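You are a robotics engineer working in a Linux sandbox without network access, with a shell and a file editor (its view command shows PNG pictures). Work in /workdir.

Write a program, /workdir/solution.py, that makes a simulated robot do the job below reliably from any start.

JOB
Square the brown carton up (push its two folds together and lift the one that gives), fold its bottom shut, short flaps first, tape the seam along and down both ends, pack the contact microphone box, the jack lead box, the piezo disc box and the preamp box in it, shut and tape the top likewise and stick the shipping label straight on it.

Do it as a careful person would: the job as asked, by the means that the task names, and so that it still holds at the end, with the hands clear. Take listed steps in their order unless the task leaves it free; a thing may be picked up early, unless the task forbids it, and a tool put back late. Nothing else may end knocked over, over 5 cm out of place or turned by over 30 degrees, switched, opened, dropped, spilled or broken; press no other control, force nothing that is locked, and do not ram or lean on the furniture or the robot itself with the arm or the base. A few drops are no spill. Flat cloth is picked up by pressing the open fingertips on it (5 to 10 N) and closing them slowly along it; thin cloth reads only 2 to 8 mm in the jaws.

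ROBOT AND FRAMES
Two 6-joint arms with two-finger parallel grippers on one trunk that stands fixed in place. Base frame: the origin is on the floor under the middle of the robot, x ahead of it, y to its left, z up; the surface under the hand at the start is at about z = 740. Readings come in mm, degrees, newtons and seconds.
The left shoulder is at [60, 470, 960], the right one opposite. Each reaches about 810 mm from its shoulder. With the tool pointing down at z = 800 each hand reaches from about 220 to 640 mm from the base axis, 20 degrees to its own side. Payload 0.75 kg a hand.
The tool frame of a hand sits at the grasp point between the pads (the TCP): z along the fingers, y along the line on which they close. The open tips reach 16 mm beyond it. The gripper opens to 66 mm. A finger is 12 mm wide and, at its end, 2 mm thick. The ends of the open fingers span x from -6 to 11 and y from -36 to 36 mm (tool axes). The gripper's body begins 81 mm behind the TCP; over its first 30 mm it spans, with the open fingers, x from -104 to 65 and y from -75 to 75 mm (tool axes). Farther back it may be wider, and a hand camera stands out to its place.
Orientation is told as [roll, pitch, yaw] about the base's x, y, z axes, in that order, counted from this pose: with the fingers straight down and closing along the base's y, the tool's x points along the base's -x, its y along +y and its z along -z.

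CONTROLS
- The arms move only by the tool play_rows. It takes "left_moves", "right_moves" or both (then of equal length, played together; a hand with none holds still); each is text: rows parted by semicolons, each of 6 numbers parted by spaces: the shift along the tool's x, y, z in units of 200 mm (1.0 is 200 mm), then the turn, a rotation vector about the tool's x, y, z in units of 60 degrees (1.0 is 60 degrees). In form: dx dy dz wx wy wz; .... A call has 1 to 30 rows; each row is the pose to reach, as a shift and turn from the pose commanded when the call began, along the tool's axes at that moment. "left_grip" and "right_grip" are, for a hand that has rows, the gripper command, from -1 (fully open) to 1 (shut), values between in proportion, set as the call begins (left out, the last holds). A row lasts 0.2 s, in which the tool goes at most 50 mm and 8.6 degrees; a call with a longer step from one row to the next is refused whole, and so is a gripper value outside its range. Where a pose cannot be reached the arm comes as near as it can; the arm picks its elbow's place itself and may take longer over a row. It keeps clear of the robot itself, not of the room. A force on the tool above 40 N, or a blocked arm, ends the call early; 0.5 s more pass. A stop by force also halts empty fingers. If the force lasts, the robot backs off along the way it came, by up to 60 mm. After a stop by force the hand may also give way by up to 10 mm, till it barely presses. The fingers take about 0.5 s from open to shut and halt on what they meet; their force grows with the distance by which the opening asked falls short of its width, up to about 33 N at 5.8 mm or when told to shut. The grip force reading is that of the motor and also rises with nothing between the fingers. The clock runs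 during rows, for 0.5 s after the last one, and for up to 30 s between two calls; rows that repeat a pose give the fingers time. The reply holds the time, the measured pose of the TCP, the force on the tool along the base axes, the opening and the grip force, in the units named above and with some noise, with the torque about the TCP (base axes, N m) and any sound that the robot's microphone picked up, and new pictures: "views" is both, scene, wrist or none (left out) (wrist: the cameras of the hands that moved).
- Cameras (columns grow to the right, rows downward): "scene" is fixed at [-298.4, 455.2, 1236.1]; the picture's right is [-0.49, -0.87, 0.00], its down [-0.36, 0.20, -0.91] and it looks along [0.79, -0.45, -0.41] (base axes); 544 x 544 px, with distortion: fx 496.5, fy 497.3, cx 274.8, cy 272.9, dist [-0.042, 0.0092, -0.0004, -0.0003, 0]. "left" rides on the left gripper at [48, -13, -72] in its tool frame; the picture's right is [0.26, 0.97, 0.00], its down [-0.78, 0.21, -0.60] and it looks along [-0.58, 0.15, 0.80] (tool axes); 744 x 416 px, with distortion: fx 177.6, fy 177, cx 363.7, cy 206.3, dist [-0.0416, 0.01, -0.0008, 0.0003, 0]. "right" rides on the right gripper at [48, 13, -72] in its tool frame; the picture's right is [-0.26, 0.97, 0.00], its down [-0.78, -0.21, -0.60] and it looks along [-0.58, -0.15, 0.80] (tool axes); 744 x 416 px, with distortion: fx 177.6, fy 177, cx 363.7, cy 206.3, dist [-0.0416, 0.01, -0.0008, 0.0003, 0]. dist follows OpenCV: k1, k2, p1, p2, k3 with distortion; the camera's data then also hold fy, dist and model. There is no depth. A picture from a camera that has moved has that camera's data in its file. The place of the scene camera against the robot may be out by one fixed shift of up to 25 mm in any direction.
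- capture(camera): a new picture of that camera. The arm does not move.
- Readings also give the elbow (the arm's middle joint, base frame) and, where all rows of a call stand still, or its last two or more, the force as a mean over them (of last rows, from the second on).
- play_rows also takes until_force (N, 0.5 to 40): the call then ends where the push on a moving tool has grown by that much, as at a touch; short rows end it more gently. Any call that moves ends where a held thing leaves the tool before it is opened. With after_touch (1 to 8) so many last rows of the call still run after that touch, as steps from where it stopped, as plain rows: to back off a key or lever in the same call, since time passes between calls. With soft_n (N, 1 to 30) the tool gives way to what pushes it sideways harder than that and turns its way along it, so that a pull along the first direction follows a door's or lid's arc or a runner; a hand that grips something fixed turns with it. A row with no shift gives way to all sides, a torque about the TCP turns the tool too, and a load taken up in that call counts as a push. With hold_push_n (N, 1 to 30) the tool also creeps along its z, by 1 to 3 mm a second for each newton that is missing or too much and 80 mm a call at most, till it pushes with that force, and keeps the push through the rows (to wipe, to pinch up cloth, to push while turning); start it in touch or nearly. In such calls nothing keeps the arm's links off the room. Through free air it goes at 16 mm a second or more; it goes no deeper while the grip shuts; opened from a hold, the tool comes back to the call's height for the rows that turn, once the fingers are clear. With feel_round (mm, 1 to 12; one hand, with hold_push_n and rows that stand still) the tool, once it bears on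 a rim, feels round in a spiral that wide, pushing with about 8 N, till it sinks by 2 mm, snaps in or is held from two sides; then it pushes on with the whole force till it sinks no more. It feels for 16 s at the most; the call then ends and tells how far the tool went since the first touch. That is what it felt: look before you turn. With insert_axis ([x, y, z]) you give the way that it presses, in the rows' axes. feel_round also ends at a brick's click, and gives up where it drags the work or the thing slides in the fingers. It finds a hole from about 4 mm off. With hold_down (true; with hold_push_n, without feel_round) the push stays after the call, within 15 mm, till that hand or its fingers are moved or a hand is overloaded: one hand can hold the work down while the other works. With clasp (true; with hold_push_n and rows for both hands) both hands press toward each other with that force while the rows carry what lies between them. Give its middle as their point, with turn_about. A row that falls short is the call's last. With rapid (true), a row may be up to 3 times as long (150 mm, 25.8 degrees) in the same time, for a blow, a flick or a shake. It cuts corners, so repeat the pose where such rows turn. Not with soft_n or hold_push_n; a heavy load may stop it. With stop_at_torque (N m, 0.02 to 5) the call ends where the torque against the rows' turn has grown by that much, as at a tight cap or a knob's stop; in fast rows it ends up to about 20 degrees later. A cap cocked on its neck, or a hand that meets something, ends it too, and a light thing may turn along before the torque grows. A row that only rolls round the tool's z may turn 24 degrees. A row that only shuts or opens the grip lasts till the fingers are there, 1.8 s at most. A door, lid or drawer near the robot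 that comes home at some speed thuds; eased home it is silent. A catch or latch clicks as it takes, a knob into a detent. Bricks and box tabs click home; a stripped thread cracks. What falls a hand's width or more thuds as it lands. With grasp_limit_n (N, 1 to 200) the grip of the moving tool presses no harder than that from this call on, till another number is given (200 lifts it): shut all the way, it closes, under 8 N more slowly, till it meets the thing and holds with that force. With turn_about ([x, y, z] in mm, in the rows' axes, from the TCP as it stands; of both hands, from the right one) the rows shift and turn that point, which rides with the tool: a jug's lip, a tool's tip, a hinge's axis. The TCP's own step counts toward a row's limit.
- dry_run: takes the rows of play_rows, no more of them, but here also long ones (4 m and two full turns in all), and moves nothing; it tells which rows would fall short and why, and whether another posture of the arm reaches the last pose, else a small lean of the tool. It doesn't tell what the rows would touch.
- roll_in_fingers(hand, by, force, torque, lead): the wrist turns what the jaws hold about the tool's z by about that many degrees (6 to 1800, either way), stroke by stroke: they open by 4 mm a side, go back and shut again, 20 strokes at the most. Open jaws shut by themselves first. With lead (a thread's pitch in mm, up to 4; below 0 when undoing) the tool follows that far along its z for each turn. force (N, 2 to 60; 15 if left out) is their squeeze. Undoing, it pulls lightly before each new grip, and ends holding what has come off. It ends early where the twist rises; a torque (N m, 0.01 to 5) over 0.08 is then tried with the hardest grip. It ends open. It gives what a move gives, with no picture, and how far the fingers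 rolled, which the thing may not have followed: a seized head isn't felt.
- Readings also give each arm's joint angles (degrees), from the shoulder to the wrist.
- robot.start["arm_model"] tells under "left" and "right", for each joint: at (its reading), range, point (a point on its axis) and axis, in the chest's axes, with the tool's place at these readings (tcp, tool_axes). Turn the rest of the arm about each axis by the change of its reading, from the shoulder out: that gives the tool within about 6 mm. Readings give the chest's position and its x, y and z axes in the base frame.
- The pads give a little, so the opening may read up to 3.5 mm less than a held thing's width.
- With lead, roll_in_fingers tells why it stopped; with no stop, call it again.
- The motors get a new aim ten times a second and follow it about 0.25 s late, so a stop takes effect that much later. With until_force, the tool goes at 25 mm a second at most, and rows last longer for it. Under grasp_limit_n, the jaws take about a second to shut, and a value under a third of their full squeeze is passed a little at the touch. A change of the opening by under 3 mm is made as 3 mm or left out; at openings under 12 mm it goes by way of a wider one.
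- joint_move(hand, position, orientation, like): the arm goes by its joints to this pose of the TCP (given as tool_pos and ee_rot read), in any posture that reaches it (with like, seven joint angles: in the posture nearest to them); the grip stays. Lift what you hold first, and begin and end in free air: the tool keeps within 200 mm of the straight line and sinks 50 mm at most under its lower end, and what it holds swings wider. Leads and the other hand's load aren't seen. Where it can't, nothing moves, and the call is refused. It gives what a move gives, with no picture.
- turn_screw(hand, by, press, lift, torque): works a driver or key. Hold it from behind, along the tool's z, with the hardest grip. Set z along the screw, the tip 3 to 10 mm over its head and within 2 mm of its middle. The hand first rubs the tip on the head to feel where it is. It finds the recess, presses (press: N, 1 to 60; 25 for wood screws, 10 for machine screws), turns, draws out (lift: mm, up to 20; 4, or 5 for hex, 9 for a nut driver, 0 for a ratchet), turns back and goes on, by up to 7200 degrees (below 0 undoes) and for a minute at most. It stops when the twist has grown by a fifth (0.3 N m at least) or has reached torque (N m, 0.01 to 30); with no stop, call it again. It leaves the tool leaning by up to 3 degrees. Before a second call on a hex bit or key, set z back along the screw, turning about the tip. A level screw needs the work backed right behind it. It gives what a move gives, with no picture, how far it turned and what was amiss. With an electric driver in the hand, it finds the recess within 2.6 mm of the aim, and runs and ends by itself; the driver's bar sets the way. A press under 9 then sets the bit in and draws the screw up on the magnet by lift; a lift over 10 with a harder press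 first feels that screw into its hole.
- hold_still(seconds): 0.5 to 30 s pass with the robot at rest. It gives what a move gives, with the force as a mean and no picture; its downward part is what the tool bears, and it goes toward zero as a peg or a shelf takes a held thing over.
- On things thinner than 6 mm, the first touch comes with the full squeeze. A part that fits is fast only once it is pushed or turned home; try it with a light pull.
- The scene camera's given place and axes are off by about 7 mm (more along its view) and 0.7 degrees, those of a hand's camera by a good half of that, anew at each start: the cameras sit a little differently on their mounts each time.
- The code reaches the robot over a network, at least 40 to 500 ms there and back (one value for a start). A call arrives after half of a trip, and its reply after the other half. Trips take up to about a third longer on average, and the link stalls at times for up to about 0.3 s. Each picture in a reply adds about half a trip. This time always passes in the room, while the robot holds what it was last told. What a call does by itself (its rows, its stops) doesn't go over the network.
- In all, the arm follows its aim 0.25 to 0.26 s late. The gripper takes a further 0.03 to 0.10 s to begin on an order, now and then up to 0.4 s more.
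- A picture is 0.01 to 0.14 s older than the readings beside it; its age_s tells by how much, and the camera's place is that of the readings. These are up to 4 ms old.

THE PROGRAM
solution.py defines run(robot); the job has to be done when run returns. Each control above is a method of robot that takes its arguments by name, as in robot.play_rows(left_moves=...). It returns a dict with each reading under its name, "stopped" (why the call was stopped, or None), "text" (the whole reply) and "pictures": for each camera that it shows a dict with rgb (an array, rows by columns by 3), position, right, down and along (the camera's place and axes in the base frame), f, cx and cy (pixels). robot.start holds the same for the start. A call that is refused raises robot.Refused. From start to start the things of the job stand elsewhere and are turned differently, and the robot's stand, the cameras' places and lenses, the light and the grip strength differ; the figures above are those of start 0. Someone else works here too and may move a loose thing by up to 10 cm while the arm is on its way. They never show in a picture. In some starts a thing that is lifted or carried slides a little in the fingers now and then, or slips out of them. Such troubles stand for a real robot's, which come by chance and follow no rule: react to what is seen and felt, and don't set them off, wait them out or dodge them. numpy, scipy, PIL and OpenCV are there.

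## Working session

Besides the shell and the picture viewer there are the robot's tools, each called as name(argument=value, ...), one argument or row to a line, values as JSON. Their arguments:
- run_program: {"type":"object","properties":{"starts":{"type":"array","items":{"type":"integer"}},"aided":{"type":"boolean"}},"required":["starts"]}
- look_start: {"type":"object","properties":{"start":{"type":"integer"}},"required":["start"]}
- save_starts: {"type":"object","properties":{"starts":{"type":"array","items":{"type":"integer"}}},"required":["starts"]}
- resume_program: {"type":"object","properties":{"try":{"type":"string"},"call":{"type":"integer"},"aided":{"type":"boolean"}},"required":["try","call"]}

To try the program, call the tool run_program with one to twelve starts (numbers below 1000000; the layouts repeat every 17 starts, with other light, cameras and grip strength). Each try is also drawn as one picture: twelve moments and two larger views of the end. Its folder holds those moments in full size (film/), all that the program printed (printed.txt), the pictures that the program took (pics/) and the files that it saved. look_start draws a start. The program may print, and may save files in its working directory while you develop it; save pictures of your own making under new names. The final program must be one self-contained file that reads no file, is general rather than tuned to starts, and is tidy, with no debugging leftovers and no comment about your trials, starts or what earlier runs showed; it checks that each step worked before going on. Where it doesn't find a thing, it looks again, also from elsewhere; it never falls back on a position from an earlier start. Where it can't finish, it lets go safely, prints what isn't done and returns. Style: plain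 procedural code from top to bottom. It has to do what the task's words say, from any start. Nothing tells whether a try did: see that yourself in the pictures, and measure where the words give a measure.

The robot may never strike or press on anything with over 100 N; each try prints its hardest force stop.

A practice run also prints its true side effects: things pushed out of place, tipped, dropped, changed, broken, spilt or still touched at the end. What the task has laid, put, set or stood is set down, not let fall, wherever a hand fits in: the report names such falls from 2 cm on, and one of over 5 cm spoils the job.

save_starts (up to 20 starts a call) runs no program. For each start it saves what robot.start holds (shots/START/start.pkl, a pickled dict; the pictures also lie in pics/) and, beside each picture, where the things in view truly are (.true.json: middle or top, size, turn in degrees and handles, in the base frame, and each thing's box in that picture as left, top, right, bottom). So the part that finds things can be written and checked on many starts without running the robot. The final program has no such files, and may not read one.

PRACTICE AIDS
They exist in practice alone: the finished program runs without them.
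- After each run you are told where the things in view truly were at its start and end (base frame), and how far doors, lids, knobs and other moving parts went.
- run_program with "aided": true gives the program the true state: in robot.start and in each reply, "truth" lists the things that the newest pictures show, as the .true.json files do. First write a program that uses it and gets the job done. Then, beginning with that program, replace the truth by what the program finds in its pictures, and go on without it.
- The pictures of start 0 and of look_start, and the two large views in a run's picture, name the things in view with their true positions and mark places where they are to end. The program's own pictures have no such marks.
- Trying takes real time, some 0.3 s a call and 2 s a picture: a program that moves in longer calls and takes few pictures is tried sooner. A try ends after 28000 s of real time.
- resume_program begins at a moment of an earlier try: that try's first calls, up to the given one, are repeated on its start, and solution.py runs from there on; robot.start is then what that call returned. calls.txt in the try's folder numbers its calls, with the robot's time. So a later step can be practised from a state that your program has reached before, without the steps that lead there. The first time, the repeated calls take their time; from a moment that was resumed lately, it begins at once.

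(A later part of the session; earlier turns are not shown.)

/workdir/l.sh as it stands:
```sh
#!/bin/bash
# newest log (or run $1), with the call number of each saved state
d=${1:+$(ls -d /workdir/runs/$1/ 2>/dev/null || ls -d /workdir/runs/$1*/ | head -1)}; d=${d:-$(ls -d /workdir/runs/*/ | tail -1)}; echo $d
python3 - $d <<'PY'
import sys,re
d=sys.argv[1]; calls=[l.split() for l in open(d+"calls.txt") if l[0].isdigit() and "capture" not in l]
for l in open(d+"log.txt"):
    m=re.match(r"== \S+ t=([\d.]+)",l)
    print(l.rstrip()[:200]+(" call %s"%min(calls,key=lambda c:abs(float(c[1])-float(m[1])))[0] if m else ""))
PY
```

```bash
cd /workdir && cat src/5see.py src/6find.py
```

```text
# ---------------------------------------------------------------- seeing

HUES = {"carton": [(36, 16, 0.16, 1)], "gun": [(0, 13, 0.3, 1), (29, 10, 0.58, 1), (27, 14, 0.13, 0.4)],
        "contact microphone box": [(148, 28, 0.2, 1)], "jack lead box": [(212, 22, 0.27, 1)],
        "piezo disc box": [(53, 11, 0.42, 1)], "preamp box": [(357, 16, 0.2, 1)]}
OPPONENTS = V((0.12, 0.2, 0.06), (1, -1, 0), (0.5, 0.5, -1))


def ramp(x, low, high):
    return np.clip((x - low) / (high - low), 0, 1)


def likeness(name, rgb):
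    """From 0 to 1, how much each pixel of a picture has the thing's colour."""
    hue, saturation, value = np.moveaxis(cv2.cvtColor(rgb.astype(np.float32), cv2.COLOR_RGB2HSV), -1, 0)
    if name == "label":
        return ramp(value, 130, 200) * ramp(saturation, 0.25, 0.13)
    saturation = saturation * (1 + ramp(value, 225, 250))
    shades = [weight * ramp(np.abs(wrap(hue - middle)), 1.4 * width, 0.8 * width) * ramp(saturation, 0.7 * least, 1.3 * least)
              for middle, width, least, weight in HUES[name]]
    return ramp(value, 12, 35) * np.max(shades, axis=0)


def eye(view):
    """The calibrated place and axes of the camera that took a view."""
    c = view["camera"]
    p, R = fk(c, view["arms"][c][0] + S["offset"][c]) if c in HANDS else (ZERO, np.eye(3))
    place, axes = S["seat"][c]
    return p + R @ (place + S["mount"][c][:3]), R @ axes @ spin(S["mount"][c][3:])


def project(view, points):
    p, R = eye(view)
    local = (points - p) @ R
    x, y = np.moveaxis(np.clip(local[..., :2] / np.maximum(local[..., 2:], 1e-3), -3, 3), -1, 0)
    (k1, k2, p1, p2, k3), r2, K = view["dist"], x * x + y * y, view["lens"]
    gain = 1 + r2 * (k1 + r2 * (k2 + r2 * k3))
    return np.stack([K[0, 2] + K[0, 0] * (x * gain + 2 * p1 * x * y + p2 * (r2 + 2 * x * x)),
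                     K[1, 2] + K[1, 1] * (y * gain + 2 * p2 * x * y + p1 * (r2 + 2 * y * y))], axis=-1)


def rays(view, pixels):
    flat = cv2.undistortPoints(pixels.reshape(-1, 1, 2).astype(float), view["lens"], view["dist"])[:, 0]
    ways = np.c_[flat, np.ones(len(flat))] @ eye(view)[1].T
    return ways / np.linalg.norm(ways, axis=1)[:, None]


def sample(image, pixels, outside=0):
    return cv2.remap(image, pixels.astype(np.float32), None, cv2.INTER_LINEAR, borderValue=outside)


def cast(origin, ways, solids):
    """How far each ray goes before it meets one of the solids."""
    normals, offsets, firsts = solids
    slope = ways @ normals.T + 1e-12
    t = (offsets - normals @ origin) / slope
    enter = np.maximum.reduceat(np.where(slope < 0, t, -1e9), firsts, axis=1)
    leave = np.minimum.reduceat(np.where(slope > 0, t, 1e9), firsts, axis=1)
    return np.where((enter < leave) & (enter > 0), enter, 1e4).min(axis=1)


def mask(view):
    """Note how far each pixel of a view sees before the robot is in the way; gives the pixels that see the table."""
    size = view["rgb"].shape
    grid = np.mgrid[1.5:size[0]:4, 1.5:size[1]:4][::-1].transpose(1, 2, 0)
    origin, ways, body, parts = eye(view)[0], rays(view, grid), [], FIXTURES[1:]
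    for h, (angles, width) in view["arms"].items():
        parts += finger_parts(fk(h, angles + S["offset"][h]), width)
        if h != view["camera"]:
            body += list(balls(h, angles + S["offset"][h], width)[2 * len(FINGER_BALLS):] - np.r_[origin, -5])
    body = np.array(body)
    along = ways @ body[:, :3].T
    meets = (along > 0) & (np.sum(body[:, :3] ** 2, axis=1) - along ** 2 < body[:, 3] ** 2)
    free = np.minimum(np.where(meets, along, 1e4).min(axis=1), cast(origin, ways, planes(parts)))
    view["free"] = cv2.resize(cv2.erode(free.reshape(grid.shape[:2]), np.ones((3, 3))), size[1::-1],
                              interpolation=cv2.INTER_NEAREST).astype(np.float32)
    return grid.reshape(-1, 2)[cast(origin, ways, planes(FIXTURES[:1])) < free]


def snap(camera):
    """A picture, white-balanced on the grey mat, with what it takes to place its camera."""
    reply = S["robot"].capture(camera=camera)
    picture = reply["pictures"][camera]
    if camera not in S["seat"]:
        p, R = reading(camera) if camera in HANDS else (ZERO, np.eye(3))
        S["seat"][camera] = (R.T @ (picture["position"] - p),
                             R.T @ np.column_stack([picture["right"], picture["down"], picture["along"]]))
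    view = dict(camera=camera, arms={h: (motors(h), opening(h)) for h in HANDS},
                rgb=np.array(picture["rgb"], np.float32), dist=np.array(picture.get("dist", np.zeros(5)), float),
                lens=V((picture["f"], 0, picture["cx"]), (0, picture.get("fy", picture["f"]), picture["cy"]), (0, 0, 1)))
    columns, rows = mask(view).astype(int).T
    colours = view["rgb"][rows, columns]
    grey = colours[(np.ptp(colours, axis=1) < 0.27 * colours.max(axis=1)) & (colours.max(axis=1) < 240)
                   & (colours.min(axis=1) > 70) & (colours[:, 2] > 0.87 * colours[:, 0])]
    S["cast"].setdefault(camera, [np.ones((1, 3))]).append(grey / grey.mean(axis=1, keepdims=True))
    view["rgb"] /= np.median(np.vstack(S["cast"][camera][:12]), axis=0)
    keep_shot(camera, reply)  #dbg
    return view


def contour(name, view, alone=False):
    """The edge points of a thing that a view shows as the border of a coloured face.

    Gives their numbers, their pixels, the way out of the face, and whether the thing ends there.
    """
    parts, origin = parts_of(name, WORLD[name]), eye(view)[0]
    points = edge_points(parts)
    ways = np.vstack([shape["ways"] @ R.T for shape, p, R in parts])
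    normals = np.vstack([shape["normals"][shape["faces"]] @ R.T for shape, p, R in parts])
    distance = np.linalg.norm(points - origin, axis=1)
    sight = (points - origin) / distance[:, None]
    shown = (np.sum(normals * sight[:, None], axis=2) < 0) & np.vstack([shape["broad"][shape["faces"]] for shape, p, R in parts])
    pixels = project(view, points)
    if alone:
        clear = cast(origin, sight, planes(parts)) > distance - 3
    else:
        clear = np.minimum(cast(origin, sight, obstacles(props=False)), sample(view["free"], pixels[None])[0]) > distance - 3
    ids = np.flatnonzero((shown.sum(axis=1) == 1) & clear)
    if not len(ids):
        return ids, pixels[ids], pixels[ids], clear[ids]
    pixels, outward = pixels[ids], normals[ids, shown[ids, 0].astype(int)]
    out = (project(view, points[ids] + ways[ids]) - pixels) @ V((0, 1), (-1, 0))
    out *= (np.sign(np.sum(out * (project(view, points[ids] + outward) - pixels), axis=1)) / (np.linalg.norm(out, axis=1) + 1e-9))[:, None]
    inside, outside = (cast(origin, rays(view, pixels + k * out), planes(parts)) < distance[ids] + 400 for k in (-3, 4))
    return ids[inside], pixels[inside], out[inside], ~outside[inside]


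def edges_near(name, view, pixels, out, scale, span=10):
    """Across each contour point: where colour edges lie (in steps of `scale` pixels) and how well they suit."""
    across = np.arange(-span - 3, span + 4) * scale
    image = cv2.GaussianBlur(view["rgb"], (0, 0), 0.5 * scale)
    lines = pixels[:, None] + across[:, None] * out[:, None]
    beside = (out @ V((0, 1), (-1, 0)))[:, None] * 1.5 * scale
    colours = sum(sample(image, lines + k * beside) for k in (-1, 0, 1)) / 3
    like, shades = likeness(name, colours), colours @ OPPONENTS.T
    step = np.linalg.norm(shades[:, 2:] - shades[:, :-2], axis=2)
    before, here, after = step[:, 1:-3], step[:, 2:-2], step[:, 3:-1]
    inside, outside = np.maximum(like[:, :-6], like[:, 1:-5]), np.minimum(like[:, 5:-1], like[:, 6:])
    seen = sample(view["free"], lines) > 150
    suit = (here > before) * (here >= after) * here / (here + 15) * inside * (1 - 0.65 * outside) * seen[:, :-6] * seen[:, 6:]
    return np.arange(-span, span + 1) + np.clip(0.5 * (after - before) / (2 * here - after - before + 1e-6), -0.5, 0.5), suit


def refine(names, views, unknowns, scales):
    """Fit unknowns, each (holder, key, spread), so that the things' edges lie on those in the views."""
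    spreads, total = V(*[spread for holder, key, spread in unknowns]), np.zeros(len(unknowns))
    for scale in scales:
        seen = [(name, view, *contour(name, view)[:3]) for name in names for view in views]
        seen = [entry for entry in seen if len(entry[2])]
        if not seen:
            return

        def across():
            points = {name: edge_points(parts_of(name, WORLD[name])) for name in names}
            return np.concatenate([np.sum((project(view, points[name][ids]) - pixels) * out, axis=1)
                                   for name, view, ids, pixels, out in seen]) / scale

        slopes = []
        for holder, key, spread in unknowns:
            holder[key] += 0.01 * spread
            slopes.append(across() / 0.01)
            holder[key] -= 0.01 * spread
        J, change = np.transpose(slopes), np.zeros(len(unknowns))
        places, suit = map(np.vstack, zip(*[edges_near(name, view, pixels, out, scale) for name, view, ids, pixels, out in seen]))
        for width in (4.5, 3.5, 2.6, 2, 1.5, 1.2, 1.2):
            weights = suit * np.exp(-0.5 * ((places - (J @ change)[:, None]) / width) ** 2)
            weights /= (weights.sum(axis=1, keepdims=True) + 0.25) * 2 * width ** 2
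            change = np.linalg.solve((J.T * weights.sum(axis=1)) @ J + np.eye(len(unknowns)),
                                     J.T @ np.sum(weights * places, axis=1) - total)
        total += change
        for (holder, key, spread), amount in zip(unknowns, change * spreads):
            holder[key] += amount


def matches(name, views, scale=1):
    """For each point of a thing's visible outline, whether it lies on a suitable edge."""
    found = []
    for view in views:
        ids, pixels, out, ends = contour(name, view)
        if ends.any():
            found += list(edges_near(name, view, pixels[ends], out[ends], scale, 2)[1].max(axis=1) > 0.15)
    return np.array(found)


def support(name, views):
    found = matches(name, views)
    return found.sum() / (len(found) + 6)


def try_angles(flap, views):
    """Find how far a flap has sprung back toward upright. Its present angle stays unless another suits the views clearly better."""
    c, scores = WORLD["carton"], {}
    for angle in (c[flap], *np.arange(min(c[flap], 0) - 8, max(c[flap], 0) + 9, 8)):
        c[flap] = angle
        scores.setdefault(angle, np.sum(matches("carton", views, 2) - 0.7) + (0 if scores else 4))
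    c[flap] = max(scores, key=scores.get)


def search(name, views, radius, turns):
    """The places (x, y, phi) round a thing's present one where its outline best parts its colour from the rest."""
    thing, step = WORLD[name], max(radius / 22, 5)
    shifts = np.mgrid[-radius:radius + 1:step, -radius:radius + 1:step, 0:1].reshape(3, -1).T
    maps = [cv2.GaussianBlur(np.where(view["free"] > 300, likeness(name, view["rgb"]), 0).astype(np.float32), (0, 0), 1.5)
            for view in views]
    first, found = thing["phi"], []
    for turn in turns:
        thing["phi"] = first + turn
        points, score = edge_points(parts_of(name, thing)), np.zeros(len(shifts))
        for view, like in zip(views, maps):
            origin = eye(view)[0]
            ids, pixels, out, ends = contour(name, view, alone=True)
            if ends.any():
                pick = np.flatnonzero(ends)[::1 + ends.sum() // 60]
                moved = points[ids[pick]] + shifts[:, None]
                margin = out[pick] * (1.4 * step * view["lens"][0, 0] / np.linalg.norm(moved - origin, axis=2))[..., None]
                pixels = project(view, moved)
                seen = sample(view["free"], pixels + margin) > 300
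                score += np.mean(seen * (sample(like, pixels - margin) - sample(like, pixels + margin)), axis=1)
        found += [(score[i], V(thing["x"], thing["y"], thing["phi"]) + shifts[i]) for i in np.argsort(-score)[:30]]
    thing["phi"], best = first, []
    for score, place in sorted(found, key=lambda entry: -entry[0]):
        if all(norm(place - other_place) > 25 for other_place in best):
            best.append(place)
    return best[:3]


# ---------------------------------------------------------------- finding things

LOOSE = dict(x=8, y=8, z=4, phi=10, roll=7, pitch=7)
FLAT = dict(x=8, y=8, z=1.5, phi=6)
LYING = dict(x=8, y=8, phi=4, theta=6)
UPRIGHT = dict(x=8, y=8, z=1, phi=5, theta=5, upper0=8, upper1=8, upper2=8, upper3=8)
SHUT = dict(x=4, y=4, phi=2, theta=3, lower0=5, lower2=5)
SPRUNG = 9
SHORT_FOLDED = dict(UPRIGHT, upper1=SPRUNG, upper3=SPRUNG)
LONG_FOLDED = dict(SHUT, x=8, y=8, phi=4, upper0=SPRUNG, upper2=SPRUNG)
CALIBRATION_VIEWS = ((280, 0, 70, 0), (250, -50, 55, -40), (270, 55, 60, 70), (300, 25, 42, -80), (250, -30, 50, 110),
                     (270, 70, 50, 0), (280, -60, 60, 40), (210, 0, 62, -110), (330, 10, 38, 25))
COVERS = {"gun": V((80, 25, 0, 58), (140, -15, 0, 36), (180, -28, 0, 32), (-45, 0, 0, 20), (-92, 0, 0, 20)),
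          "label": V((-30, 0, 0, 42), (30, 0, 0, 42))}
OTHER_VIEWS = ((300, 0, 70), (290, -60, 55), (290, 60, 55))


def middle_of(name):
    return np.mean([p for shape, p, R in parts_of(name, WORLD[name])], axis=0)


def unknowns_of(name, spreads):
    return [(WORLD[name], key, spread) for key, spread in spreads.items()]


def locate(name, views, spreads, radius=130):
    """Update a thing's pose from the views: near its last place, else within the radius. Tells whether it showed."""
    thing, last = WORLD[name], dict(WORLD[name])

    def attempt(**start):
        thing.update(last, **start)
        refine([name], views, unknowns_of(name, spreads), (5, 3, 2, 1, 1)["base" not in thing:])
        angles = {key: thing[key] for key in spreads if spreads[key] == SPRUNG}
        for flap in angles:
            try_angles(flap, views)
        if any(thing[flap] != angles[flap] for flap in angles):
            refine([name], views, unknowns_of(name, spreads), (3, 2, 1, 1))
        return support(name, views), dict(thing)

    tries = [attempt()]
    if "base" in thing:
        tries += [attempt(pitch=k * spreads["pitch"]) for k in (-2.2, 2.2)]
    elif tries[0][0] < 0.75 and radius:
        thing.update(last)
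        turns = range(-90, 90, 15) if name in BOXES else range(-40, 41, 8)
        tries += [attempt(x=x, y=y, phi=phi) for x, y, phi in search(name, views, radius, turns)]
    share, best = max(tries, key=lambda entry: entry[0] + 0.06 * (entry is tries[0]))
    thing.update(best)  #dbg
    report(name, views, share, len(tries))  #dbg
    thing.update(best if share > 0.55 else last)
    return share > 0.55


def look_for(name, spreads, hands=HANDS):
    """Go and look at a thing, from other sides too if need be. Tells whether it showed."""
    views = []
    for standpoint, radius in zip(OTHER_VIEWS, (130, 250, 250)):
        turn_to({h: (middle_of(name) + 30 * SIDE[h] * EY * (len(hands) - 1), *standpoint) for h in hands})
        views = views[-3:] + [snap(camera) for camera in (*hands, "scene")]
        if locate(name, views, spreads, radius):
            return True
    return False


def find(name, spreads, hands=HANDS):
    if not look_for(name, spreads, hands):
        raise Failed("the %s is not to be seen" % name)
    return WORLD[name]


def reach_for(name, spreads, paths, width):
    """Swing to the start of paths that lead to a thing. Tells whether the thing is still in its place."""
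    thing, last = WORLD[name], dict(WORLD[name])
    reach(paths, {h: width for h in paths})
    settle(paths)
    views = [snap(camera) for camera in (*paths, "scene")]
    if not locate(name, views, spreads):
        log("  unseen: support %.2f of %d" % (support(name, views), len(matches(name, views))))  #dbg
        return np.sum(matches(name, views) - 0.3) > -8
    if norm([thing[key] - last[key] for key in ("x", "y", "phi")]) > 9:
        log("  MOVED %s" % np.round([thing[key] - last[key] for key in ("x", "y", "phi")]))  #dbg
        return False
    thing.update(last)
    return True


def take(h, name, way, grasp):
    """Note that a hand takes a thing up. The way is a pair of tool poses, at the thing's place and above it."""
    S["origin"].setdefault(name, (way, WORLD.pop(name)["z"]))
    carry(h, name, grasp)


def carry(h, name, grasp):
    """Note that a hand holds a thing, at the pose `grasp` in the tool's frame."""
    (p, R), cover = grasp, COVERS.get(name, V((0, 0, 0, 48)))
    S["holding"][h], S["grasp"][h], S["held"][h] = name, grasp, np.c_[p + cover[:, :3] @ R.T, cover[:, 3]]
    if name == "gun":
        S["load"][h], S["contact"][h] = (3.5, p + R @ V(70, 16, 0)), p + R @ ROLLER


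def empty(h):
    S["holding"][h], S["held"][h], S["load"][h], S["contact"][h] = None, np.zeros((0, 4)), (0.0, ZERO), 16 * EZ


def release(h, z=None):
    """Note that a thing has left a hand and lies below it, with its middle at the height z or else as high as at first."""
    name, (p, R), (place, axes) = S["holding"][h], where(h), S["grasp"][h]
    WORLD[name] = dict(zip("xy", p + R @ place), z=z or S["origin"][name][1], phi=bearing(R @ axes[:, 0]), roll=0, pitch=0)
    empty(h)


def lay_back(h):
    """Lay what a hand holds down where it lay at first."""
    down, above = S["origin"][S["holding"][h]][0]
    near, close = line(down, above, (0.5, 0.1))
    reach({h: [above, down]})
    go({h: near}, 12)
    settle([h])
    go({h: close}, 8)
    release(h)
    go({h: shifted(down, -2 * EZ)}, 5)
    show("laid back", [h])  #dbg
    grip([h], opening(h) + 32, grasp_limit_n=200)
    go({h: near}, 12)


def holds(h, width):
    return abs(opening(h) - width + 1) < 4


def bring(h, pose):
    """The tool pose that brings what the hand holds to a pose."""
    p, R = S["grasp"][h]
    return pose[0] - pose[1] @ R.T @ p, pose[1] @ R.T


def look_in_hand(h, name, spreads, cameras):
    """Measure how a thing sits in the hand. Tells whether it showed."""
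    (p, R), (place, axes) = where(h), S["grasp"][h]
    WORLD[name] = dict(base=(p + R @ place, R @ axes), x=0, y=0, z=0, phi=0, roll=0, pitch=0)
    empty(h)
    shown = locate(name, [snap(camera) for camera in cameras], spreads, 0)
    place, axes = pose_of(WORLD.pop(name))
    carry(h, name, (R.T @ (place - p), R.T @ axes))
    return shown


def calibrate():
    """Find the flat carton, and from many looks at it the joints' offsets and the cameras' mounts."""
    S["props"] = [(block(600, 1400, 160), V(500, 0, TABLE), np.eye(3))]
    WORLD["carton"] = dict(x=450, y=0, z=0, phi=90, theta=2, tilt=0, **flaps("upper", 0, 0, 0, 0), **flaps("lower", 0, 0, 0, 0))
    swing({h: parked(h) for h in HANDS}, {h: 66 for h in HANDS})
    unknowns = unknowns_of("carton", dict(x=15, y=15, phi=5))
    unknowns += [(S["offset"][h], i, spread) for h in HANDS for i, spread in enumerate((1, 0.5, 0.5, 3, 2, 3))]
    unknowns += [(S["mount"][c], i, spread) for c in S["mount"]
                 for i, spread in enumerate(np.repeat((4, 0.3) if c in HANDS else (12, 0.7), 3))]
    for attempt in range(3):
        views = [snap("scene")]
        if not locate("carton", views, dict(x=15, y=15, phi=5), 220):
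            find("carton", dict(x=15, y=15, phi=5))
        target = middle_of("carton")
        S["props"][1:] = [(LEAFLET, level(target, TABLE), np.eye(3))]
        for i in range(len(CALIBRATION_VIEWS)):
            turn_to({h: (target + 70 * SIDE[h] * EY, *CALIBRATION_VIEWS[i - 3 * (h == "left")]) for h in HANDS[::(-1) ** i]})
            views += [snap(h) for h in HANDS]
        for scales in ((6, 4, 3, 2), (1, 1, 1)):
            refine(["carton"], views, unknowns, scales)
            for view in views:
                mask(view)
        for h in HANDS:
            resync(h)
        if np.percentile([support("carton", [view]) for view in views], 15) > 0.6:
            return
        for values in (*S["offset"].values(), *S["mount"].values()):
            values[:] = 0
    raise Failed("the cameras do not agree on the carton")


def survey():
    """Find the boxes on the carton's left, and the tape gun and the label on its right."""
    target, views = middle_of("carton"), []
    for standpoint in OTHER_VIEWS:
        turn_to({"left": (target + 330 * EY, *standpoint), "right": (target - 360 * EY + 30 * EZ, *standpoint)})
        views += [snap(h) for h in HANDS]
    views.append(snap("scene"))
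    S["props"] = S["props"][1:]
    guesses = [(name, 310, TABLE + 6 + size[2] / 2, LOOSE) for name, size in BOXES.items()]
    for name, aside, z, spreads in guesses + [("gun", -290, TABLE + 29, FLAT), ("label", -430, TABLE + 75, FLAT)]:
        WORLD[name] = dict(x=target[0], y=target[1] + aside, z=z, phi=0, roll=0, pitch=0)
        if not locate(name, views, spreads, 230):
            find(name, spreads, HANDS[aside < 0:][:1])
    label = WORLD["label"]
    S["props"].append((block(118, 120, 148), level(middle_of("label"), TABLE) + 26 * heading(label["phi"]), about_z(label["phi"])))
```

```bash
cd /workdir && ./l.sh 088_start6 | tail -22 | cut -c1-260; echo; ./l.sh 088_start8 | tail -62 | cut -c1-240
```

```text
== label t=1066.5 call 630
  see#177 carton 0.87 [380,-41,791] phi 142 th 89 90/92/90/92 || [382,-38,790] yaw -39 tilt 90 phi 141 th 90 b ?/?/?/? t 90/91/90/91
   label along -191 across -6 yaw -53 tilt 45 z [842.0, 929.0]
   label along -189 across -6 yaw -53 tilt 45 z [830.0, 916.0]
   label along -187 across -27 yaw -53 tilt 45 z [806.0, 891.0]
   label along -185 across -36 yaw -53 tilt 45 z [788.0, 872.0]
   label along -179 across -127 yaw -53 tilt 46 z [871.0, 958.0]
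   label along -179 across -127 yaw -53 tilt 46 z [871.0, 958.0]
   label along -179 across -127 yaw -53 tilt 46 z [871.0, 958.0]
   label along -179 across -127 yaw -53 tilt 46 z [871.0, 959.0]
   label along -179 across -127 yaw -53 tilt 46 z [872.0, 959.0]
   label along -179 across -127 yaw -53 tilt 46 z [872.0, 959.0]
   label along -179 across -127 yaw -53 tilt 46 z [872.0, 959.0]
   !! 1131.2 right hand out of reach, approached as far as the arm can: row 5 (row 5: joint 4 at its end (1 is at the shoulder); short by 6.0 m
   !! 1132.0 right hand out of reach, approached as far as the arm can: row 1 (row 1: joint 4 at its end (1 is at the shoulder); short by 6.0 m
  see#180 label 0.11* [466,61,841] phi 165 tilt 0 || err [18, 395, -126] yaw -74 tilt 49
   !! 1135.2 left hand out of reach, approached as far as the arm can: row 7 (row 7: the arm is stretched; short by 8.0 mm and 2.0 degrees)
  see#183 label 0.21* [622,183,843] phi 148 tilt 0 || err [161, 537, -121] yaw 82 tilt 51
   !! 1137.9 left hand out of reach, approached as far as the arm can: row 1 (row 1: the arm is stretched; short by 9.0 mm and 2.0 degrees)
   !! 1139.2 right hand out of reach, approached as far as the arm can: row 3 (row 3: joint 4 at its end (1 is at the shoulder); short by 16.0
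  see#186 label 0.27* [408,85,839] phi 145 tilt 0 || err [-59, 409, -122] yaw 86 tilt 52
FAILED in sticking the label on: the label is not to be seen

  -130 -50 -40 read [-131,-1,-52] F [-9,10,-10] w 21.8 true [-130,-7,-55] lean -39 tip -0 c [2,-6] L[2,0,-9]
  -120 -50 -40 read [-117,-2,-49] F [-13,8,-9] w 21.9 true [-118,-9,-54] lean -38 tip -1 c [4,-6] L[0,0,-5]
  -120 -32 -38 read [-110,-1,-30] F [-13,9,-10] w 22.7 true [-118,-6,-44] lean -32 tip -1 c [5,-6] L[-1,-1,-3] snap, r
  -120 -12 -30 read [-107,1,-10] F [-13,10,-9] w 22.7 true [-117,-4,-23] lean -25 tip -1 c [5,-6] L[-2,-1,-2]
  -120  -6 -26 read [-106,2,-4] F [-9,9,-7] w 22.9 true [-116,-4,-14] lean -22 tip -0 c [5,-6] L[-1,0,-2]
  -116   9 -21 read [-109,1,11] F [-6,9,-6] w 21.9 true [-108,-3,7] lean -20 tip -1 c [5,-6] L[-2,-1,-2]
  -114  10 -21 read [-108,0,11] F [-8,10,-5] w 21.8 true [-107,-6,7] lean -19 tip -1 c [5,-6] L[-1,0,-2]
  -110  11 -21 read [-106,0,13] F [-8,9,-4] w 21.8 true [-105,-5,9] lean -19 tip -1 c [5,-6] L[-2,-1,-3]
  -108  12 -21 read [-93,2,16] F [-6,9,-4] w 21.8 true [-91,-3,12] lean -20 tip -1 c [5,-6] L[-2,-1,-3]
   -98  14 -20 read [-89,1,15] F [-5,9,-1] w 21.8 true [-87,-4,11] lean -19 tip -1 c [5,-6] L[-1,-1,-3] r
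   -80  14 -18 read [-76,-2,15] F [-5,8,3] w 21.8 true [-72,-9,12] lean -18 tip 0 c [5,-6] L[-1,-2,-3] r
  see#215 gun 0.68* [2,0,-0] phi 0 tilt 90 || err [7, 3, 0] yaw 42 tilt 90
cant 0 grasp [ 1.6 -1.  -8.5] [159.2  34.6  90.1]
   -55  14 -16 read [-52,-2,11] F [-4,6,4] w 21.9 true [-48,-9,12] lean -16 tip 0 c [5,-6] L[-1,-2,-2] r
   -30  14 -15 read [-30,0,12] F [-4,7,3] w 21.9 true [-27,-8,11] lean -15 tip 0 c [5,-6] L[-1,-2,-2] r
behind t=1349.0 | l [410,20,857] off [-1,-5,5] F [2,-1,23] w 65.9
  see#216 carton 0.90 [380,-36,791] phi 141 th 90 90/92/90/92 || [375,-41,790] yaw -40 tilt 90 th 90 b 90/?/?/90 t 91/94/91/95
     5  14 -12 read [3,1,12] F [-3,6,5] w 21.9 true [7,-5,12] lean -12 tip -0 c [1,-6] L[2,4,-4] r
    40  14  -5 read [40,-2,13] F [0,-2,1] w 21.9 true [46,-8,12] lean -4 tip 0 c [1,-6] L[1,3,-4] r
    70  14  12 read [64,4,15] F [-3,-4,6] w 21.8 true [65,-8,12] lean 15 tip 1 c [1,-6] L[1,2,-5] r
  see#217 carton 0.84 [380,-35,791] phi 141 th 90 90/92/90/92 || [375,-41,790] yaw -40 tilt 90 th 90 b 90/?/?/90 t 90/94/91/95
    92  14  28 read [87,-1,14] F [-5,-7,2] w 21.8 true [88,-12,12] lean 31 tip 2 c [1,-6] L[1,2,-5] rr
   108  13  40 read [121,-5,3] F [-7,-8,-4] w 21.8 true [121,-16,2] lean 39 tip 1 c [1,-6] L[1,2,-5]
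   118  -3  48 read [119,-3,-9] F [-7,-8,-2] w 21.8 true [122,-13,-11] lean 47 tip 1 c [1,-6] L[0,2,-5]
   122  -8  53 read [118,-2,-13] F [-7,-7,-2] w 21.8 true [122,-15,-16] lean 52 tip 0 c [1,-6] L[1,2,-5]
  see#218 carton 0.92 [380,-35,791] phi 141 th 90 90/92/90/92 || [375,-41,790] yaw -40 tilt 90 th 90 b 90/?/?/90 t 90/94/91/95
   120 -12  57 read [109,-2,-18] F [-4,-9,-2] w 22.7 true [122,-16,-29] lean 52 tip 0 c [0,-6] L[1,2,-5]
   120 -22  57 read [105,1,-22] F [7,0,-1] w 23.2 true [122,-17,-36] lean 53 tip 2 c [0,-6] L[0,2,-5]
   120 -32  57 read [104,1,-32] F [8,2,-2] w 23.4 true [121,-17,-47] lean 53 tip 2 c [0,-6] L[0,2,-5] r
   120 -41  57 read [105,2,-40] F [3,-3,0] w 23.4 true [119,-17,-53] lean 53 tip 2 c [0,-6] L[0,2,-5] snap, r
   120 -50  57 read [104,2,-49] F [4,-3,-1] w 23.4 true [121,-18,-64] lean 52 tip 2 c [0,-6] L[0,2,-5] r
   120 -50  46 read [103,-1,-51] F [9,10,-8] w 23.4 true [122,-19,-64] lean 42 tip 3 c [0,-6] L[0,2,-5]
   122 -50  36 read [109,-1,-48] F [9,11,-8] w 23.4 true [127,-20,-57] lean 32 tip 3 c [0,-6] L[0,2,-5]
   150 -40  32 read [155,-4,-43] F [1,1,-10] w 22.2 true [161,-11,-48] lean 30 tip 0 c [0,-6] L[0,2,-5]
   150  39  15 read [153,0,38] F [6,10,-5] w 22.1 true [158,-4,33] lean 15 tip -1 c [0,-6] L[0,2,-5] snap
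== taped+++ t=1379.5 call 842
laid back t=1397.4 | r [399,-290,760] off [1,1,3] F [-2,-1,13] w 21.8
  see#221 carton 0.86 [380,-38,791] phi 141 th 90 77/92/86/92 || [374,-41,790] yaw -40 tilt 90 phi 140 th 90 b ?/?/?/? t 90/94/91/95
  see#224 carton 0.70* [379,-37,791] phi 140 th 90 77/92/86/92 || [374,-41,790] yaw -40 tilt 90 phi 140 th 90 b ?/?/?/? t 90/94/91/95
  tails [0.2  0.15]
== s9 t=1417.0 call 857
  see#227 carton 0.87 [380,-38,791] phi 140 th 90 90/92/90/92 || [374,-41,790] yaw -40 tilt 90 phi 140 th 90 b ?/?/?/? t 90/94/91/95
  see#229 label 0.88 [427,-431,815] phi -3 tilt 0 || err [7, 2, 0] yaw 1 tilt 0
turn -20 25
  room r 9 baseR step 9/12 ball 13 at [159, -378, 1088]
nipped t=1441.8 | r [367,-421,820] off [0,1,0] F [-8,0,9] w 4.2
   label along -287 across -272 yaw 36 tilt 0 z [815.0, 816.0]
   !! 1449.4 the right upper arm leant on something, up to 31 N / stopped in row 9 (right hand): the arm was blocked (upper arm on something ou
   !! 1451.6 the right upper arm leant on something, up to 61 N / hardest press of base, trunk or arm so far: 61 N / stopped in row 4 (right ha
   !! 1454.2 the right upper arm leant on something, up to 53 N / hardest press of base, trunk or arm so far: 61 N / stopped in row 5 (right ha
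FAILED in sticking the label on: an arm is stopped on its way
   !! 1456.5 the right upper arm leant on something, up to 36 N / hardest press of base, trunk or arm so far: 61 N
   !! 1460.9 the right upper arm leant on something, up to 46 N / hardest press of base, trunk or arm so far: 61 N
   !! 1463.1 hardest press of base, trunk or arm so far: 61 N
   !! 1464.1 hardest press of base, trunk or arm so far: 61 N
   !! 1465.1 hardest press of base, trunk or arm so far: 61 N
   !! 1467.8 hardest press of base, trunk or arm so far: 61 N
   !! 1469.6 hardest press of base, trunk or arm so far: 61 N
laid back t=1469.6 | r [366,-421,822] off [-1,1,4] F [-11,-1,15] w 2.6
   !! 1472.2 hardest press of base, trunk or arm so far: 61 N
   !! 1474.6 hardest press of base, trunk or arm so far: 61 N
   !! 1479.9 hardest press of base, trunk or arm so far: 61 N
```

```bash
cd /workdir && grep -n "" runs/088_start8/calls.txt | sed -n '868,886p' | cut -c1-420; ls runs/088_start8 | head -50 | tr '\n' ' '; echo; ./l.sh 088_start6 | grep -A12 "== s9" | cut -c1-300
```

```text
868:868 1431.5 s capture
869:869 1436.6 s play_rows
870:870 1438.4 s play_rows
871:871 1440.1 s play_rows
872:872 1441.8 s play_rows
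873:873 1441.9 s capture
874:874 1442.1 s capture
875:875 1447.0 s play_rows
876:876 1449.4 s play_rows
877:877 1450.2 s joint_move
878:878 1451.6 s play_rows
879:879 1452.5 s joint_move
880:880 1454.2 s play_rows
881:881 1456.5 s play_rows
882:882 1457.5 s joint_move
883:883 1460.9 s play_rows
884:884 1463.1 s play_rows
885:885 1464.1 s play_rows
886:886 1465.1 s play_rows
calls.txt ends.jpg film film.png log.txt pics printed.txt see_001_car.jpg see_029_car.jpg see_032_car.jpg see_034_car.jpg see_037_car.jpg see_040_car.jpg see_043_car.jpg see_046_car.jpg see_049_car.jpg see_052_car.jpg see_055_car.jpg see_058_car.jpg see_060_car.jpg see_067_car.jpg see_069_gun.jpg see_070_car.jpg see_073_car.jpg see_074_car.jpg see_075_car.jpg see_078_car.jpg see_081_car.jpg see_083_car.jpg see_090_car.jpg see_092_gun.jpg see_093_car.jpg see_095_gun.jpg see_096_car.jpg see_097_car.jpg see_098_car.jpg see_101_car.jpg see_104_car.jpg see_107_car.jpg see_110_car.jpg see_113_car.jpg see_116_car.jpg see_122_con.jpg see_124_car.jpg see_126_con.jpg see_134_car.jpg see_142_pie.jpg see_144_car.jpg see_154_car.jpg see_159_car.jpg 
== s9 t=1019.7 call 603
  see#171 carton 0.87 [380,-40,791] phi 141 th 90 90/92/90/92 || [382,-38,790] yaw -39 tilt 90 phi 141 th 90 b ?/?/?/? t 90/91/90/91
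  see#173 label 0.94 [432,-428,817] phi 9 tilt 0 || err [-5, -1, 2] yaw 0 tilt 0
turn -40 31
  room r 16 slab step 3/12 ball 9 at [227, -341, 890]
nipped t=1047.1 | r [375,-428,825] off [1,-1,2] F [-8,0,8] w 3.3
   label along -287 across -267 yaw 48 tilt 0 z [815.0, 822.0]
   !! 1057.3 right hand out of reach, approached as far as the arm can: row 21 (row 21: the arm can't take that pose from this posture; short b
   !! 1058.2 right hand out of reach, approached as far as the arm can: row 1 (row 1: the arm can't take that pose from this posture; short by
  see#175 label 0.93* [-1,0,4] phi -0 tilt 44 || err [-2, -1, 2] yaw -74 tilt 46
== label t=1066.5 call 630
  see#177 carton 0.87 [380,-41,791] phi 142 th 89 90/92/90/92 || [382,-38,790] yaw -39 tilt 90 phi 141 th 90 b ?/?/?/? t 90/91/90/91
   label along -191 across -6 yaw -53 tilt 45 z [842.0, 929.0]
```

```bash
cd /workdir && cat src/7carton.py
```

```text
# ---------------------------------------------------------------- squaring and folding the carton

BENCH = (385.0, -25.0)
PLACE = (379.0, -36.0, 140.0)


def glide(poses, keys, n=6, pushes=None, **options):
    """Move the hands through poses(*key) along the keys; pushes(*key) gives the forces wanted at each key."""
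    paths = [poses(*key) for key in between(keys, n)]
    forces = [pushes(*key) for key in between(keys, n)] if pushes else None
    return play({h: [entry[h] for entry in paths] for h in paths[0]}, push=forces, **options)


def withdraw(hands, by):
    """Let go of any push and move the hands away, and toward their shoulders where the reach demands it."""
    goals = {}
    for h in hands:
        resync(h)
        home = unit(level(shoulder(h) - aim(h)[0]))
        choices = [shifted(aim(h), by + back * home) for back in (0, 10, 25, 50)]
        goals[h] = next((goal for goal in choices if follow(h, line(aim(h), goal, evenly(8)), S["q"][h])), aim(h))
    go(goals, 15)


def paths_of(poses, keys):
    return {h: [poses(*key)[h] for key in keys] for h in poses(*keys[0])}


def headroom(paths, width, *but):
    """How far the hands, without their fingers, keep from the room and the things along the paths; -99 if out of reach."""
    plans, solids = {h: trace(h, path) for h, path in paths.items()}, planes(FIXTURES + things_about(*but))
    if not all(plans.values()):
        return -99
    return min(gaps(balls(h, q, width)[2 * len(FINGER_BALLS):], solids).min() for h, plan in plans.items() for q in plan)


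def things_about(*but):
    return S["props"] + [part for name in WORLD if name not in but for part in parts_of(name, WORLD[name])]


def spread_tube(force):
    """Push the two folds together, lift the right one and, if it gives, swing it well up so that the tube stays open."""
    c = WORLD["carton"]
    u, w, flat = heading(c["phi"]), heading(c["phi"] - 90), c["theta"]
    corner = V(c["x"], c["y"], TABLE) - (LONG - SHORT * cosd(flat)) / 2 * u
    edges = {"left": V(-1.5, 0, 16), "right": V(-5.5, 0, 4)}

    def poses(lane, theta, gap, lift, lean_left, lean_right, *forces):
        left = frame(-u * sind(lean_left) - EZ * cosd(lean_left), u)
        right = frame(u * sind(lean_right) - EZ * cosd(lean_right), -u)
        foot = corner + lane * w + lift * EZ
        return {"left": (foot + (LONG + gap) * u + 10 * sind(lean_left) * EZ - left @ edges["left"], left),
                "right": (foot - (SHORT * cosd(theta) + gap) * u + (7 + SHORT * sind(theta)) * EZ - right @ edges["right"], right)}

    def pushes(*key):
        return {"left": -key[-2] * u - key[-1] * EZ, "right": key[-2] * u}

    def room(lane):
        hands = poses(lane, flat, 5, 0, 25, -2)
        return min(distance_between(finger_parts(pose, 0), things_about("carton")) for pose in hands.values())

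    def span():
        return norm(np.subtract(*[where(h)[0] + where(h)[1] @ edges[h] for h in HANDS]))

    lane = max(range(-36, 37, 6), key=lambda lane: min(room(lane), 10) - abs(lane) / 20)
    log("lane %d room %.0f" % (lane, room(lane)))  #dbg
    down, push, lift, swing_up, back = ([(lane, *key) for key in keys] for keys in (
        [(flat, 5, 70, 25, -2, 0, 0), (flat, 5, 14, 25, -2, 0, 0)],
        [(flat, 5, 0, 25, -2, 0, 2), (flat, 0, 0, 25, -2, 4, 4), (flat, 0, 0, 25, -2, force, 5)],
        [(flat + 4, 0, 0, 25, -2, force, 5), (flat + 10, 0, 0, 25, -2, force, 5), (flat + 24, 0, 0, 25, -2, 0.6 * force, 4)],
        [(48, 0, 0, 27, 3, 5, 3), (66, 0, 0, 30, 8, 2, 2), (44, 0, 0, 27, 3, 0, 0), (22, 0, 0, 25, -2, 0, 0), (22, 6, 10, 25, -2, 0, 0)],
        [(flat, 0, 0, 25, -2, 5, 2), (flat, 3, 0, 25, -2, 0, 0)]))
    if not reach_for("carton", LYING, paths_of(poses, down + push + lift + swing_up), 0):
        return
    glide(poses, down, 5)
    settle(HANDS)
    if glide(poses, down[-1:] + push, 4, pushes) and span() > LONG + SHORT - 8:
        before = span()
        show("pushed %.1f" % before)  #dbg
        if glide(poses, push[-1:] + lift, 5, pushes):
            show("lifted %.1f" % span())  #dbg
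            gave = 4 < before - span() < 30
            glide(poses, lift[-1:] + (swing_up if gave else back), 6, pushes)
            if gave:
                c.update(zip("xy", corner + (LONG - SHORT * cosd(20)) / 2 * u), theta=20)
    withdraw(HANDS, 70 * EZ)


def stand_up():
    """Pinch the upper layer's near flap and swing the tube upright about its far end."""
    c = WORLD["carton"]
    start, height = V(c["x"], c["y"], TABLE) + (DEEP / 2 + FLAP) * heading(c["phi"] - 90), 5 + SHORT * sind(c["theta"])
    end = V(BENCH[0] - 25, np.clip(c["y"], -62, BENCH[1]), TABLE)

    def poses(tilt, lift, back):
        share = (tilt / 90) ** 2
        R = about_z((c["phi"] - 90) * (1 - share))
        flap = R @ about_y(45 + tilt / 2)
        hinge = start + (end - start) * share + lift * EZ + R @ about_y(tilt) @ V(-DEEP - FLAP, 0, height)
        return {"right": (hinge - (FLAP - 8) * flap[:, 0] - back * R[:, 0], frame(flap @ heading(50), flap @ heading(-40)))}

    path = [(0, 10, 20), (0, -38, 20), (0, -38, 0), (0, 0, 0), (20, 6, 0), (45, 10, 0), (70, 14, 0), (90, 14, 0), (90, -2, 0)]
    log("room %.0f" % headroom(paths_of(poses, path), 62, "carton"))  #dbg
    swing({"left": parked("left")})
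    if not reach_for("carton", LYING, paths_of(poses, path), 62):
        return
    if glide(poses, path[:3], 5):
        show("in")  #dbg
        glide(poses, path[2:4], 3, grips={"right": 0})
        stay(["right"])
        show("shut")  #dbg
        if opening("right") > 1 and glide(poses, path[3:], 6):
            show("stood")  #dbg
            c.update(x=end[0] + CARD + SHORT / 2 * sind(c["theta"]), y=end[1], z=TABLE + FLAP + DEEP / 2, phi=90, tilt=90)
    grip(["right"], 40)
    withdraw(["right"], -55 * aim("right")[1][:, 2])


def twist_square(beyond):
    """Hold both short flaps, turn them past square against the creases' spring, and back."""
    c = WORLD["carton"]

    def poses(x, y, phi, theta, lift):
        out = heading(phi + theta - 90)
        return {h: (V(x, y, c["z"] + DEEP / 2 + FLAP - 12 + lift) + SIDE[h] * (104 * heading(phi) + 1.5 * out),
                    frame(-EZ, heading(phi + theta)) @ about_y(-14 * (h == "left"))) for h in HANDS}

    now, (x, y) = (c["x"], c["y"], c["phi"], c["theta"]), BENCH
    keys = [(*now, 36), (*now, 22), (*now, 0), (*now, 10), (x, y, 90, (c["theta"] + 90) / 2, 10), (x, y, 92, 90, 10), (x, y, 95, beyond, 10),
            (x, y, 100, 88, 10), (x, y, 100, 88, -2), (x, y, 100, 88, 40)]
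    if not reach_for("carton", UPRIGHT, paths_of(poses, keys), 32):
        return
    glide(poses, keys[:3], 4)
    grip(HANDS, 0)
    show("pinched")  #dbg
    if min(map(opening, HANDS)) > 1:
        glide(poses, keys[2:7], 8)
        show("twisted")  #dbg
        glide(poses, keys[6:9], 8)
        c.update(x=x, y=y, phi=100, theta=88)
    grip(HANDS, 40)
    go({h: shifted(aim(h), 40 * EZ) for h in HANDS}, 12)


def crease_short_flaps(place, gap):
    """Fold both short flaps in and pinch their creases, so that they stay down; carry the carton to (x, y, phi) by them."""
    c = WORLD["carton"]

    def poses(x, y, phi, lift, left, right, radius, width, lean):
        hands, ahead = {}, heading(phi - 90) * max(radius - 44, 0) / 150
        for h, angle in zip(HANDS, (left, right)):
            out = SIDE[h] * heading(phi)
            hinge = V(x, y, c["z"] + DEEP / 2 - 4 + lift) + LONG / 2 * out
            up, side = EZ * cosd(lean) + out * sind(lean), out * cosd(lean) - EZ * sind(lean)
            hands[h] = tip(on_flap(hinge, out, angle, radius, 4) + width / 2 * side, frame(ahead - up, heading(phi + 90)))
        return hands

    now, rest = (c["x"], c["y"], c["phi"], 0), np.minimum(V(c["upper1"], c["upper3"]) - 12, 60)
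    pinch, there = (156, 156, 33, gap, 22), (*place, 0)
    keys = [(*now, *rest, 100, 66, 25), (*now, *rest, 58, 66, 25), (*now, *(rest + 90) / 2, 52, 66, 25), (*now, 90, 90, 46, 66, 25),
            (*now, 120, 120, 40, 66, 25), (*now, *pinch), (*now[:3], 6, *pinch), (*place, 6, *pinch), (*there, *pinch),
            (*there, 110, 110, 42, 66, 25), (*there, 60, 60, 55, 66, 25), (*there, 45, 45, 85, 66, 25)]
    log("room %.0f" % headroom(paths_of(poses, keys), 66, "carton"))  #dbg
    if not reach_for("carton", UPRIGHT, paths_of(poses, keys), 66):
        return
    glide(poses, keys[:6], 5)
    grip(HANDS, gap, 4)
    show("creased")  #dbg
    glide(poses, keys[5:9], 7)
    grip(HANDS, 66, 2)
    glide(poses, keys[8:], 4)
    c.update(zip(("x", "y", "phi"), place), upper1=95, upper3=95)


def on_flap(hinge, out, angle, radius, above):
    return hinge + radius * (EZ * cosd(angle) - out * sind(angle)) + above * (out * cosd(angle) + EZ * sind(angle))


def carton_top():
    """The middle of the carton's top, the way to its left end and the way to its back."""
    c = WORLD["carton"]
    return V(c["x"], c["y"], c["z"] + DEEP / 2), heading(c["phi"]), heading(c["phi"] - 90)


def shut_long_flaps():
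    """Fold the front flap with the right hand and the back flap with the left, which then holds both down.

    The left hand first braces the back flap low down, with about the force that a flap takes. Tells whether they are shut.
    """
    top, u, v = carton_top()
    force = 5 if abs(WORLD["carton"]["upper2"]) < 18 else 2.5
    right, left = frame(v * sind(42) - EZ * cosd(42), u) @ about_y(17), frame(-EZ * cosd(40) - u * sind(40), u)

    def poses(back, back_radius, front, front_radius, *forces):
        hinge = top + (SHORT + CARD) / 2 * v
        behind = on_flap(hinge, v, back, back_radius, 2) if back > 0 else on_flap(hinge, v, back, FLAP, 2) + (back_radius - FLAP) * EZ
        return {"left": tip(behind + max(back, 0) / 3.6 * u - 33 * v + 3.5 * EZ, left),
                "right": tip(on_flap(top - (SHORT + CARD) / 2 * v, -v, front, front_radius, 4) - max(front, 0) / 5 * u
                             - 33 * (v * cosd(42) + EZ * sind(42)), right)}

    def pushes(*key):
        return {"left": -key[4] * v - key[5] * EZ, "right": key[4] * v - key[6] * EZ}

    back, front = (min(WORLD["carton"][flap], 0) - 8 for flap in ("upper0", "upper2"))
    low, first = 40 - back / 7, min(-max(back, front) / 14, 2.5)
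    keys = [(back, 110, front, 115, 0, 0, 0), (back, low, front, 57, 0, 0, 0), (back * 0.6, low, front * 0.6, 57, first, 0, 0),
            (back * 0.3, 42, front * 0.3, 57, first, 0, 0), (0, 41, 0, 57, first, 0, 0),
            (2, 40, 14, 57, force, 0, 0), (2, 40, 28, 58, force, 0, 2), (2, 40, 45, 56, 0.8 * force, 0, 4),
            (2, 40, 68, 50, 0.35 * force, 0, 5), (0, 40, 90, 45, 0.35 * force, 0, 8), (0, 57, 90, 45, 1, 0, 8),
            (14, 58, 90, 45, force + 1, 0, 8), (28, 59, 90, 45, force + 1, 2, 8), (45, 56, 90, 45, 0.8 * force, 4, 8),
            (68, 50, 90, 45, 2, 7, 8), (90, 44, 90, 45, 0, 10, 8), (90, 44, 90, 45, 0, 16, 0)]
    log("room %.0f" % headroom(paths_of(poses, keys), 66, "carton"))  #dbg
    if not reach_for("carton", UPRIGHT, paths_of(poses, keys), 66):
        return False
    glide(poses, keys[:2], 6)
    for last, key in zip(keys[1:], keys[2:]):
        if not (glide(poses, [last, key], 4, pushes) and catch_up(v)):
            withdraw(["left"], 30 * v + 65 * EZ)
            withdraw(["right"], 70 * (EZ - v))
            return False
        log("   %s lag %s" % (np.round(key[:4]), [np.round(lag(h) @ np.c_[u, v, EZ]).astype(int).tolist() for h in HANDS]) + " " + true_carton({t["name"]: t for t in S["robot"].capture(camera="scene").get("truth") or []}) if S.get("draw") else "")  #dbg
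    relax("left")
    go({"right": shifted(aim("right"), 70 * (EZ - v))}, 15)
    show("long")  #dbg
    c = WORLD["carton"]
    c.update(flaps("upper", 90, 92, 90, 92), theta=90)
    if locate("carton", [snap("right"), snap("scene")], SHUT, 0) and abs(lag("left")[2]) < 8:
        return True
    withdraw(["left"], 80 * EZ)
    return False


def hold_down(pose, force):
    """Set the left fingertips down at the pose and press."""
    path = line(aim("left"), pose, evenly(5)) + [pose] * 3
    play({"left": path}, push=[{"left": -force * share * EZ} for share in (0, 0, 0, 0, 0.15, 0.5, 0.85, 1)])
    correct("left", EZ)


def hold_long_flaps():
    """Hold long flaps that are already shut. Tells whether the hand bears on them."""
    top, u, v = carton_top()
    pose = tip(top + 25 * u + 5 * EZ, frame(-EZ * cosd(40) - u * sind(40), u))
    if not reach_for("carton", SHUT, {"left": [shifted(pose, 75 * EZ), pose]}, 66):
        return False
    go({"left": shifted(pose, 25 * EZ)}, 10)
    hold_down(pose, 16)
    if abs(lag("left")[2]) < 8:
        return True
    withdraw(["left"], 80 * EZ)
    return False


def catch_up(way):
    """Push harder, or less hard, till both hands have got as far along the way as they were aimed. Tells whether they do."""
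    for _ in range(5):
        late = [h for h in HANDS if abs(lag(h) @ way) > 5]
        if not late:
            return True
        log("     late %s" % [(h[0], round(lag(h) @ way)) for h in late])  #dbg
        for h in late:
            correct(h, EZ)
        if not stay(HANDS, 2):
            return False
    return max(abs(lag(h) @ way) for h in HANDS) < 9
```

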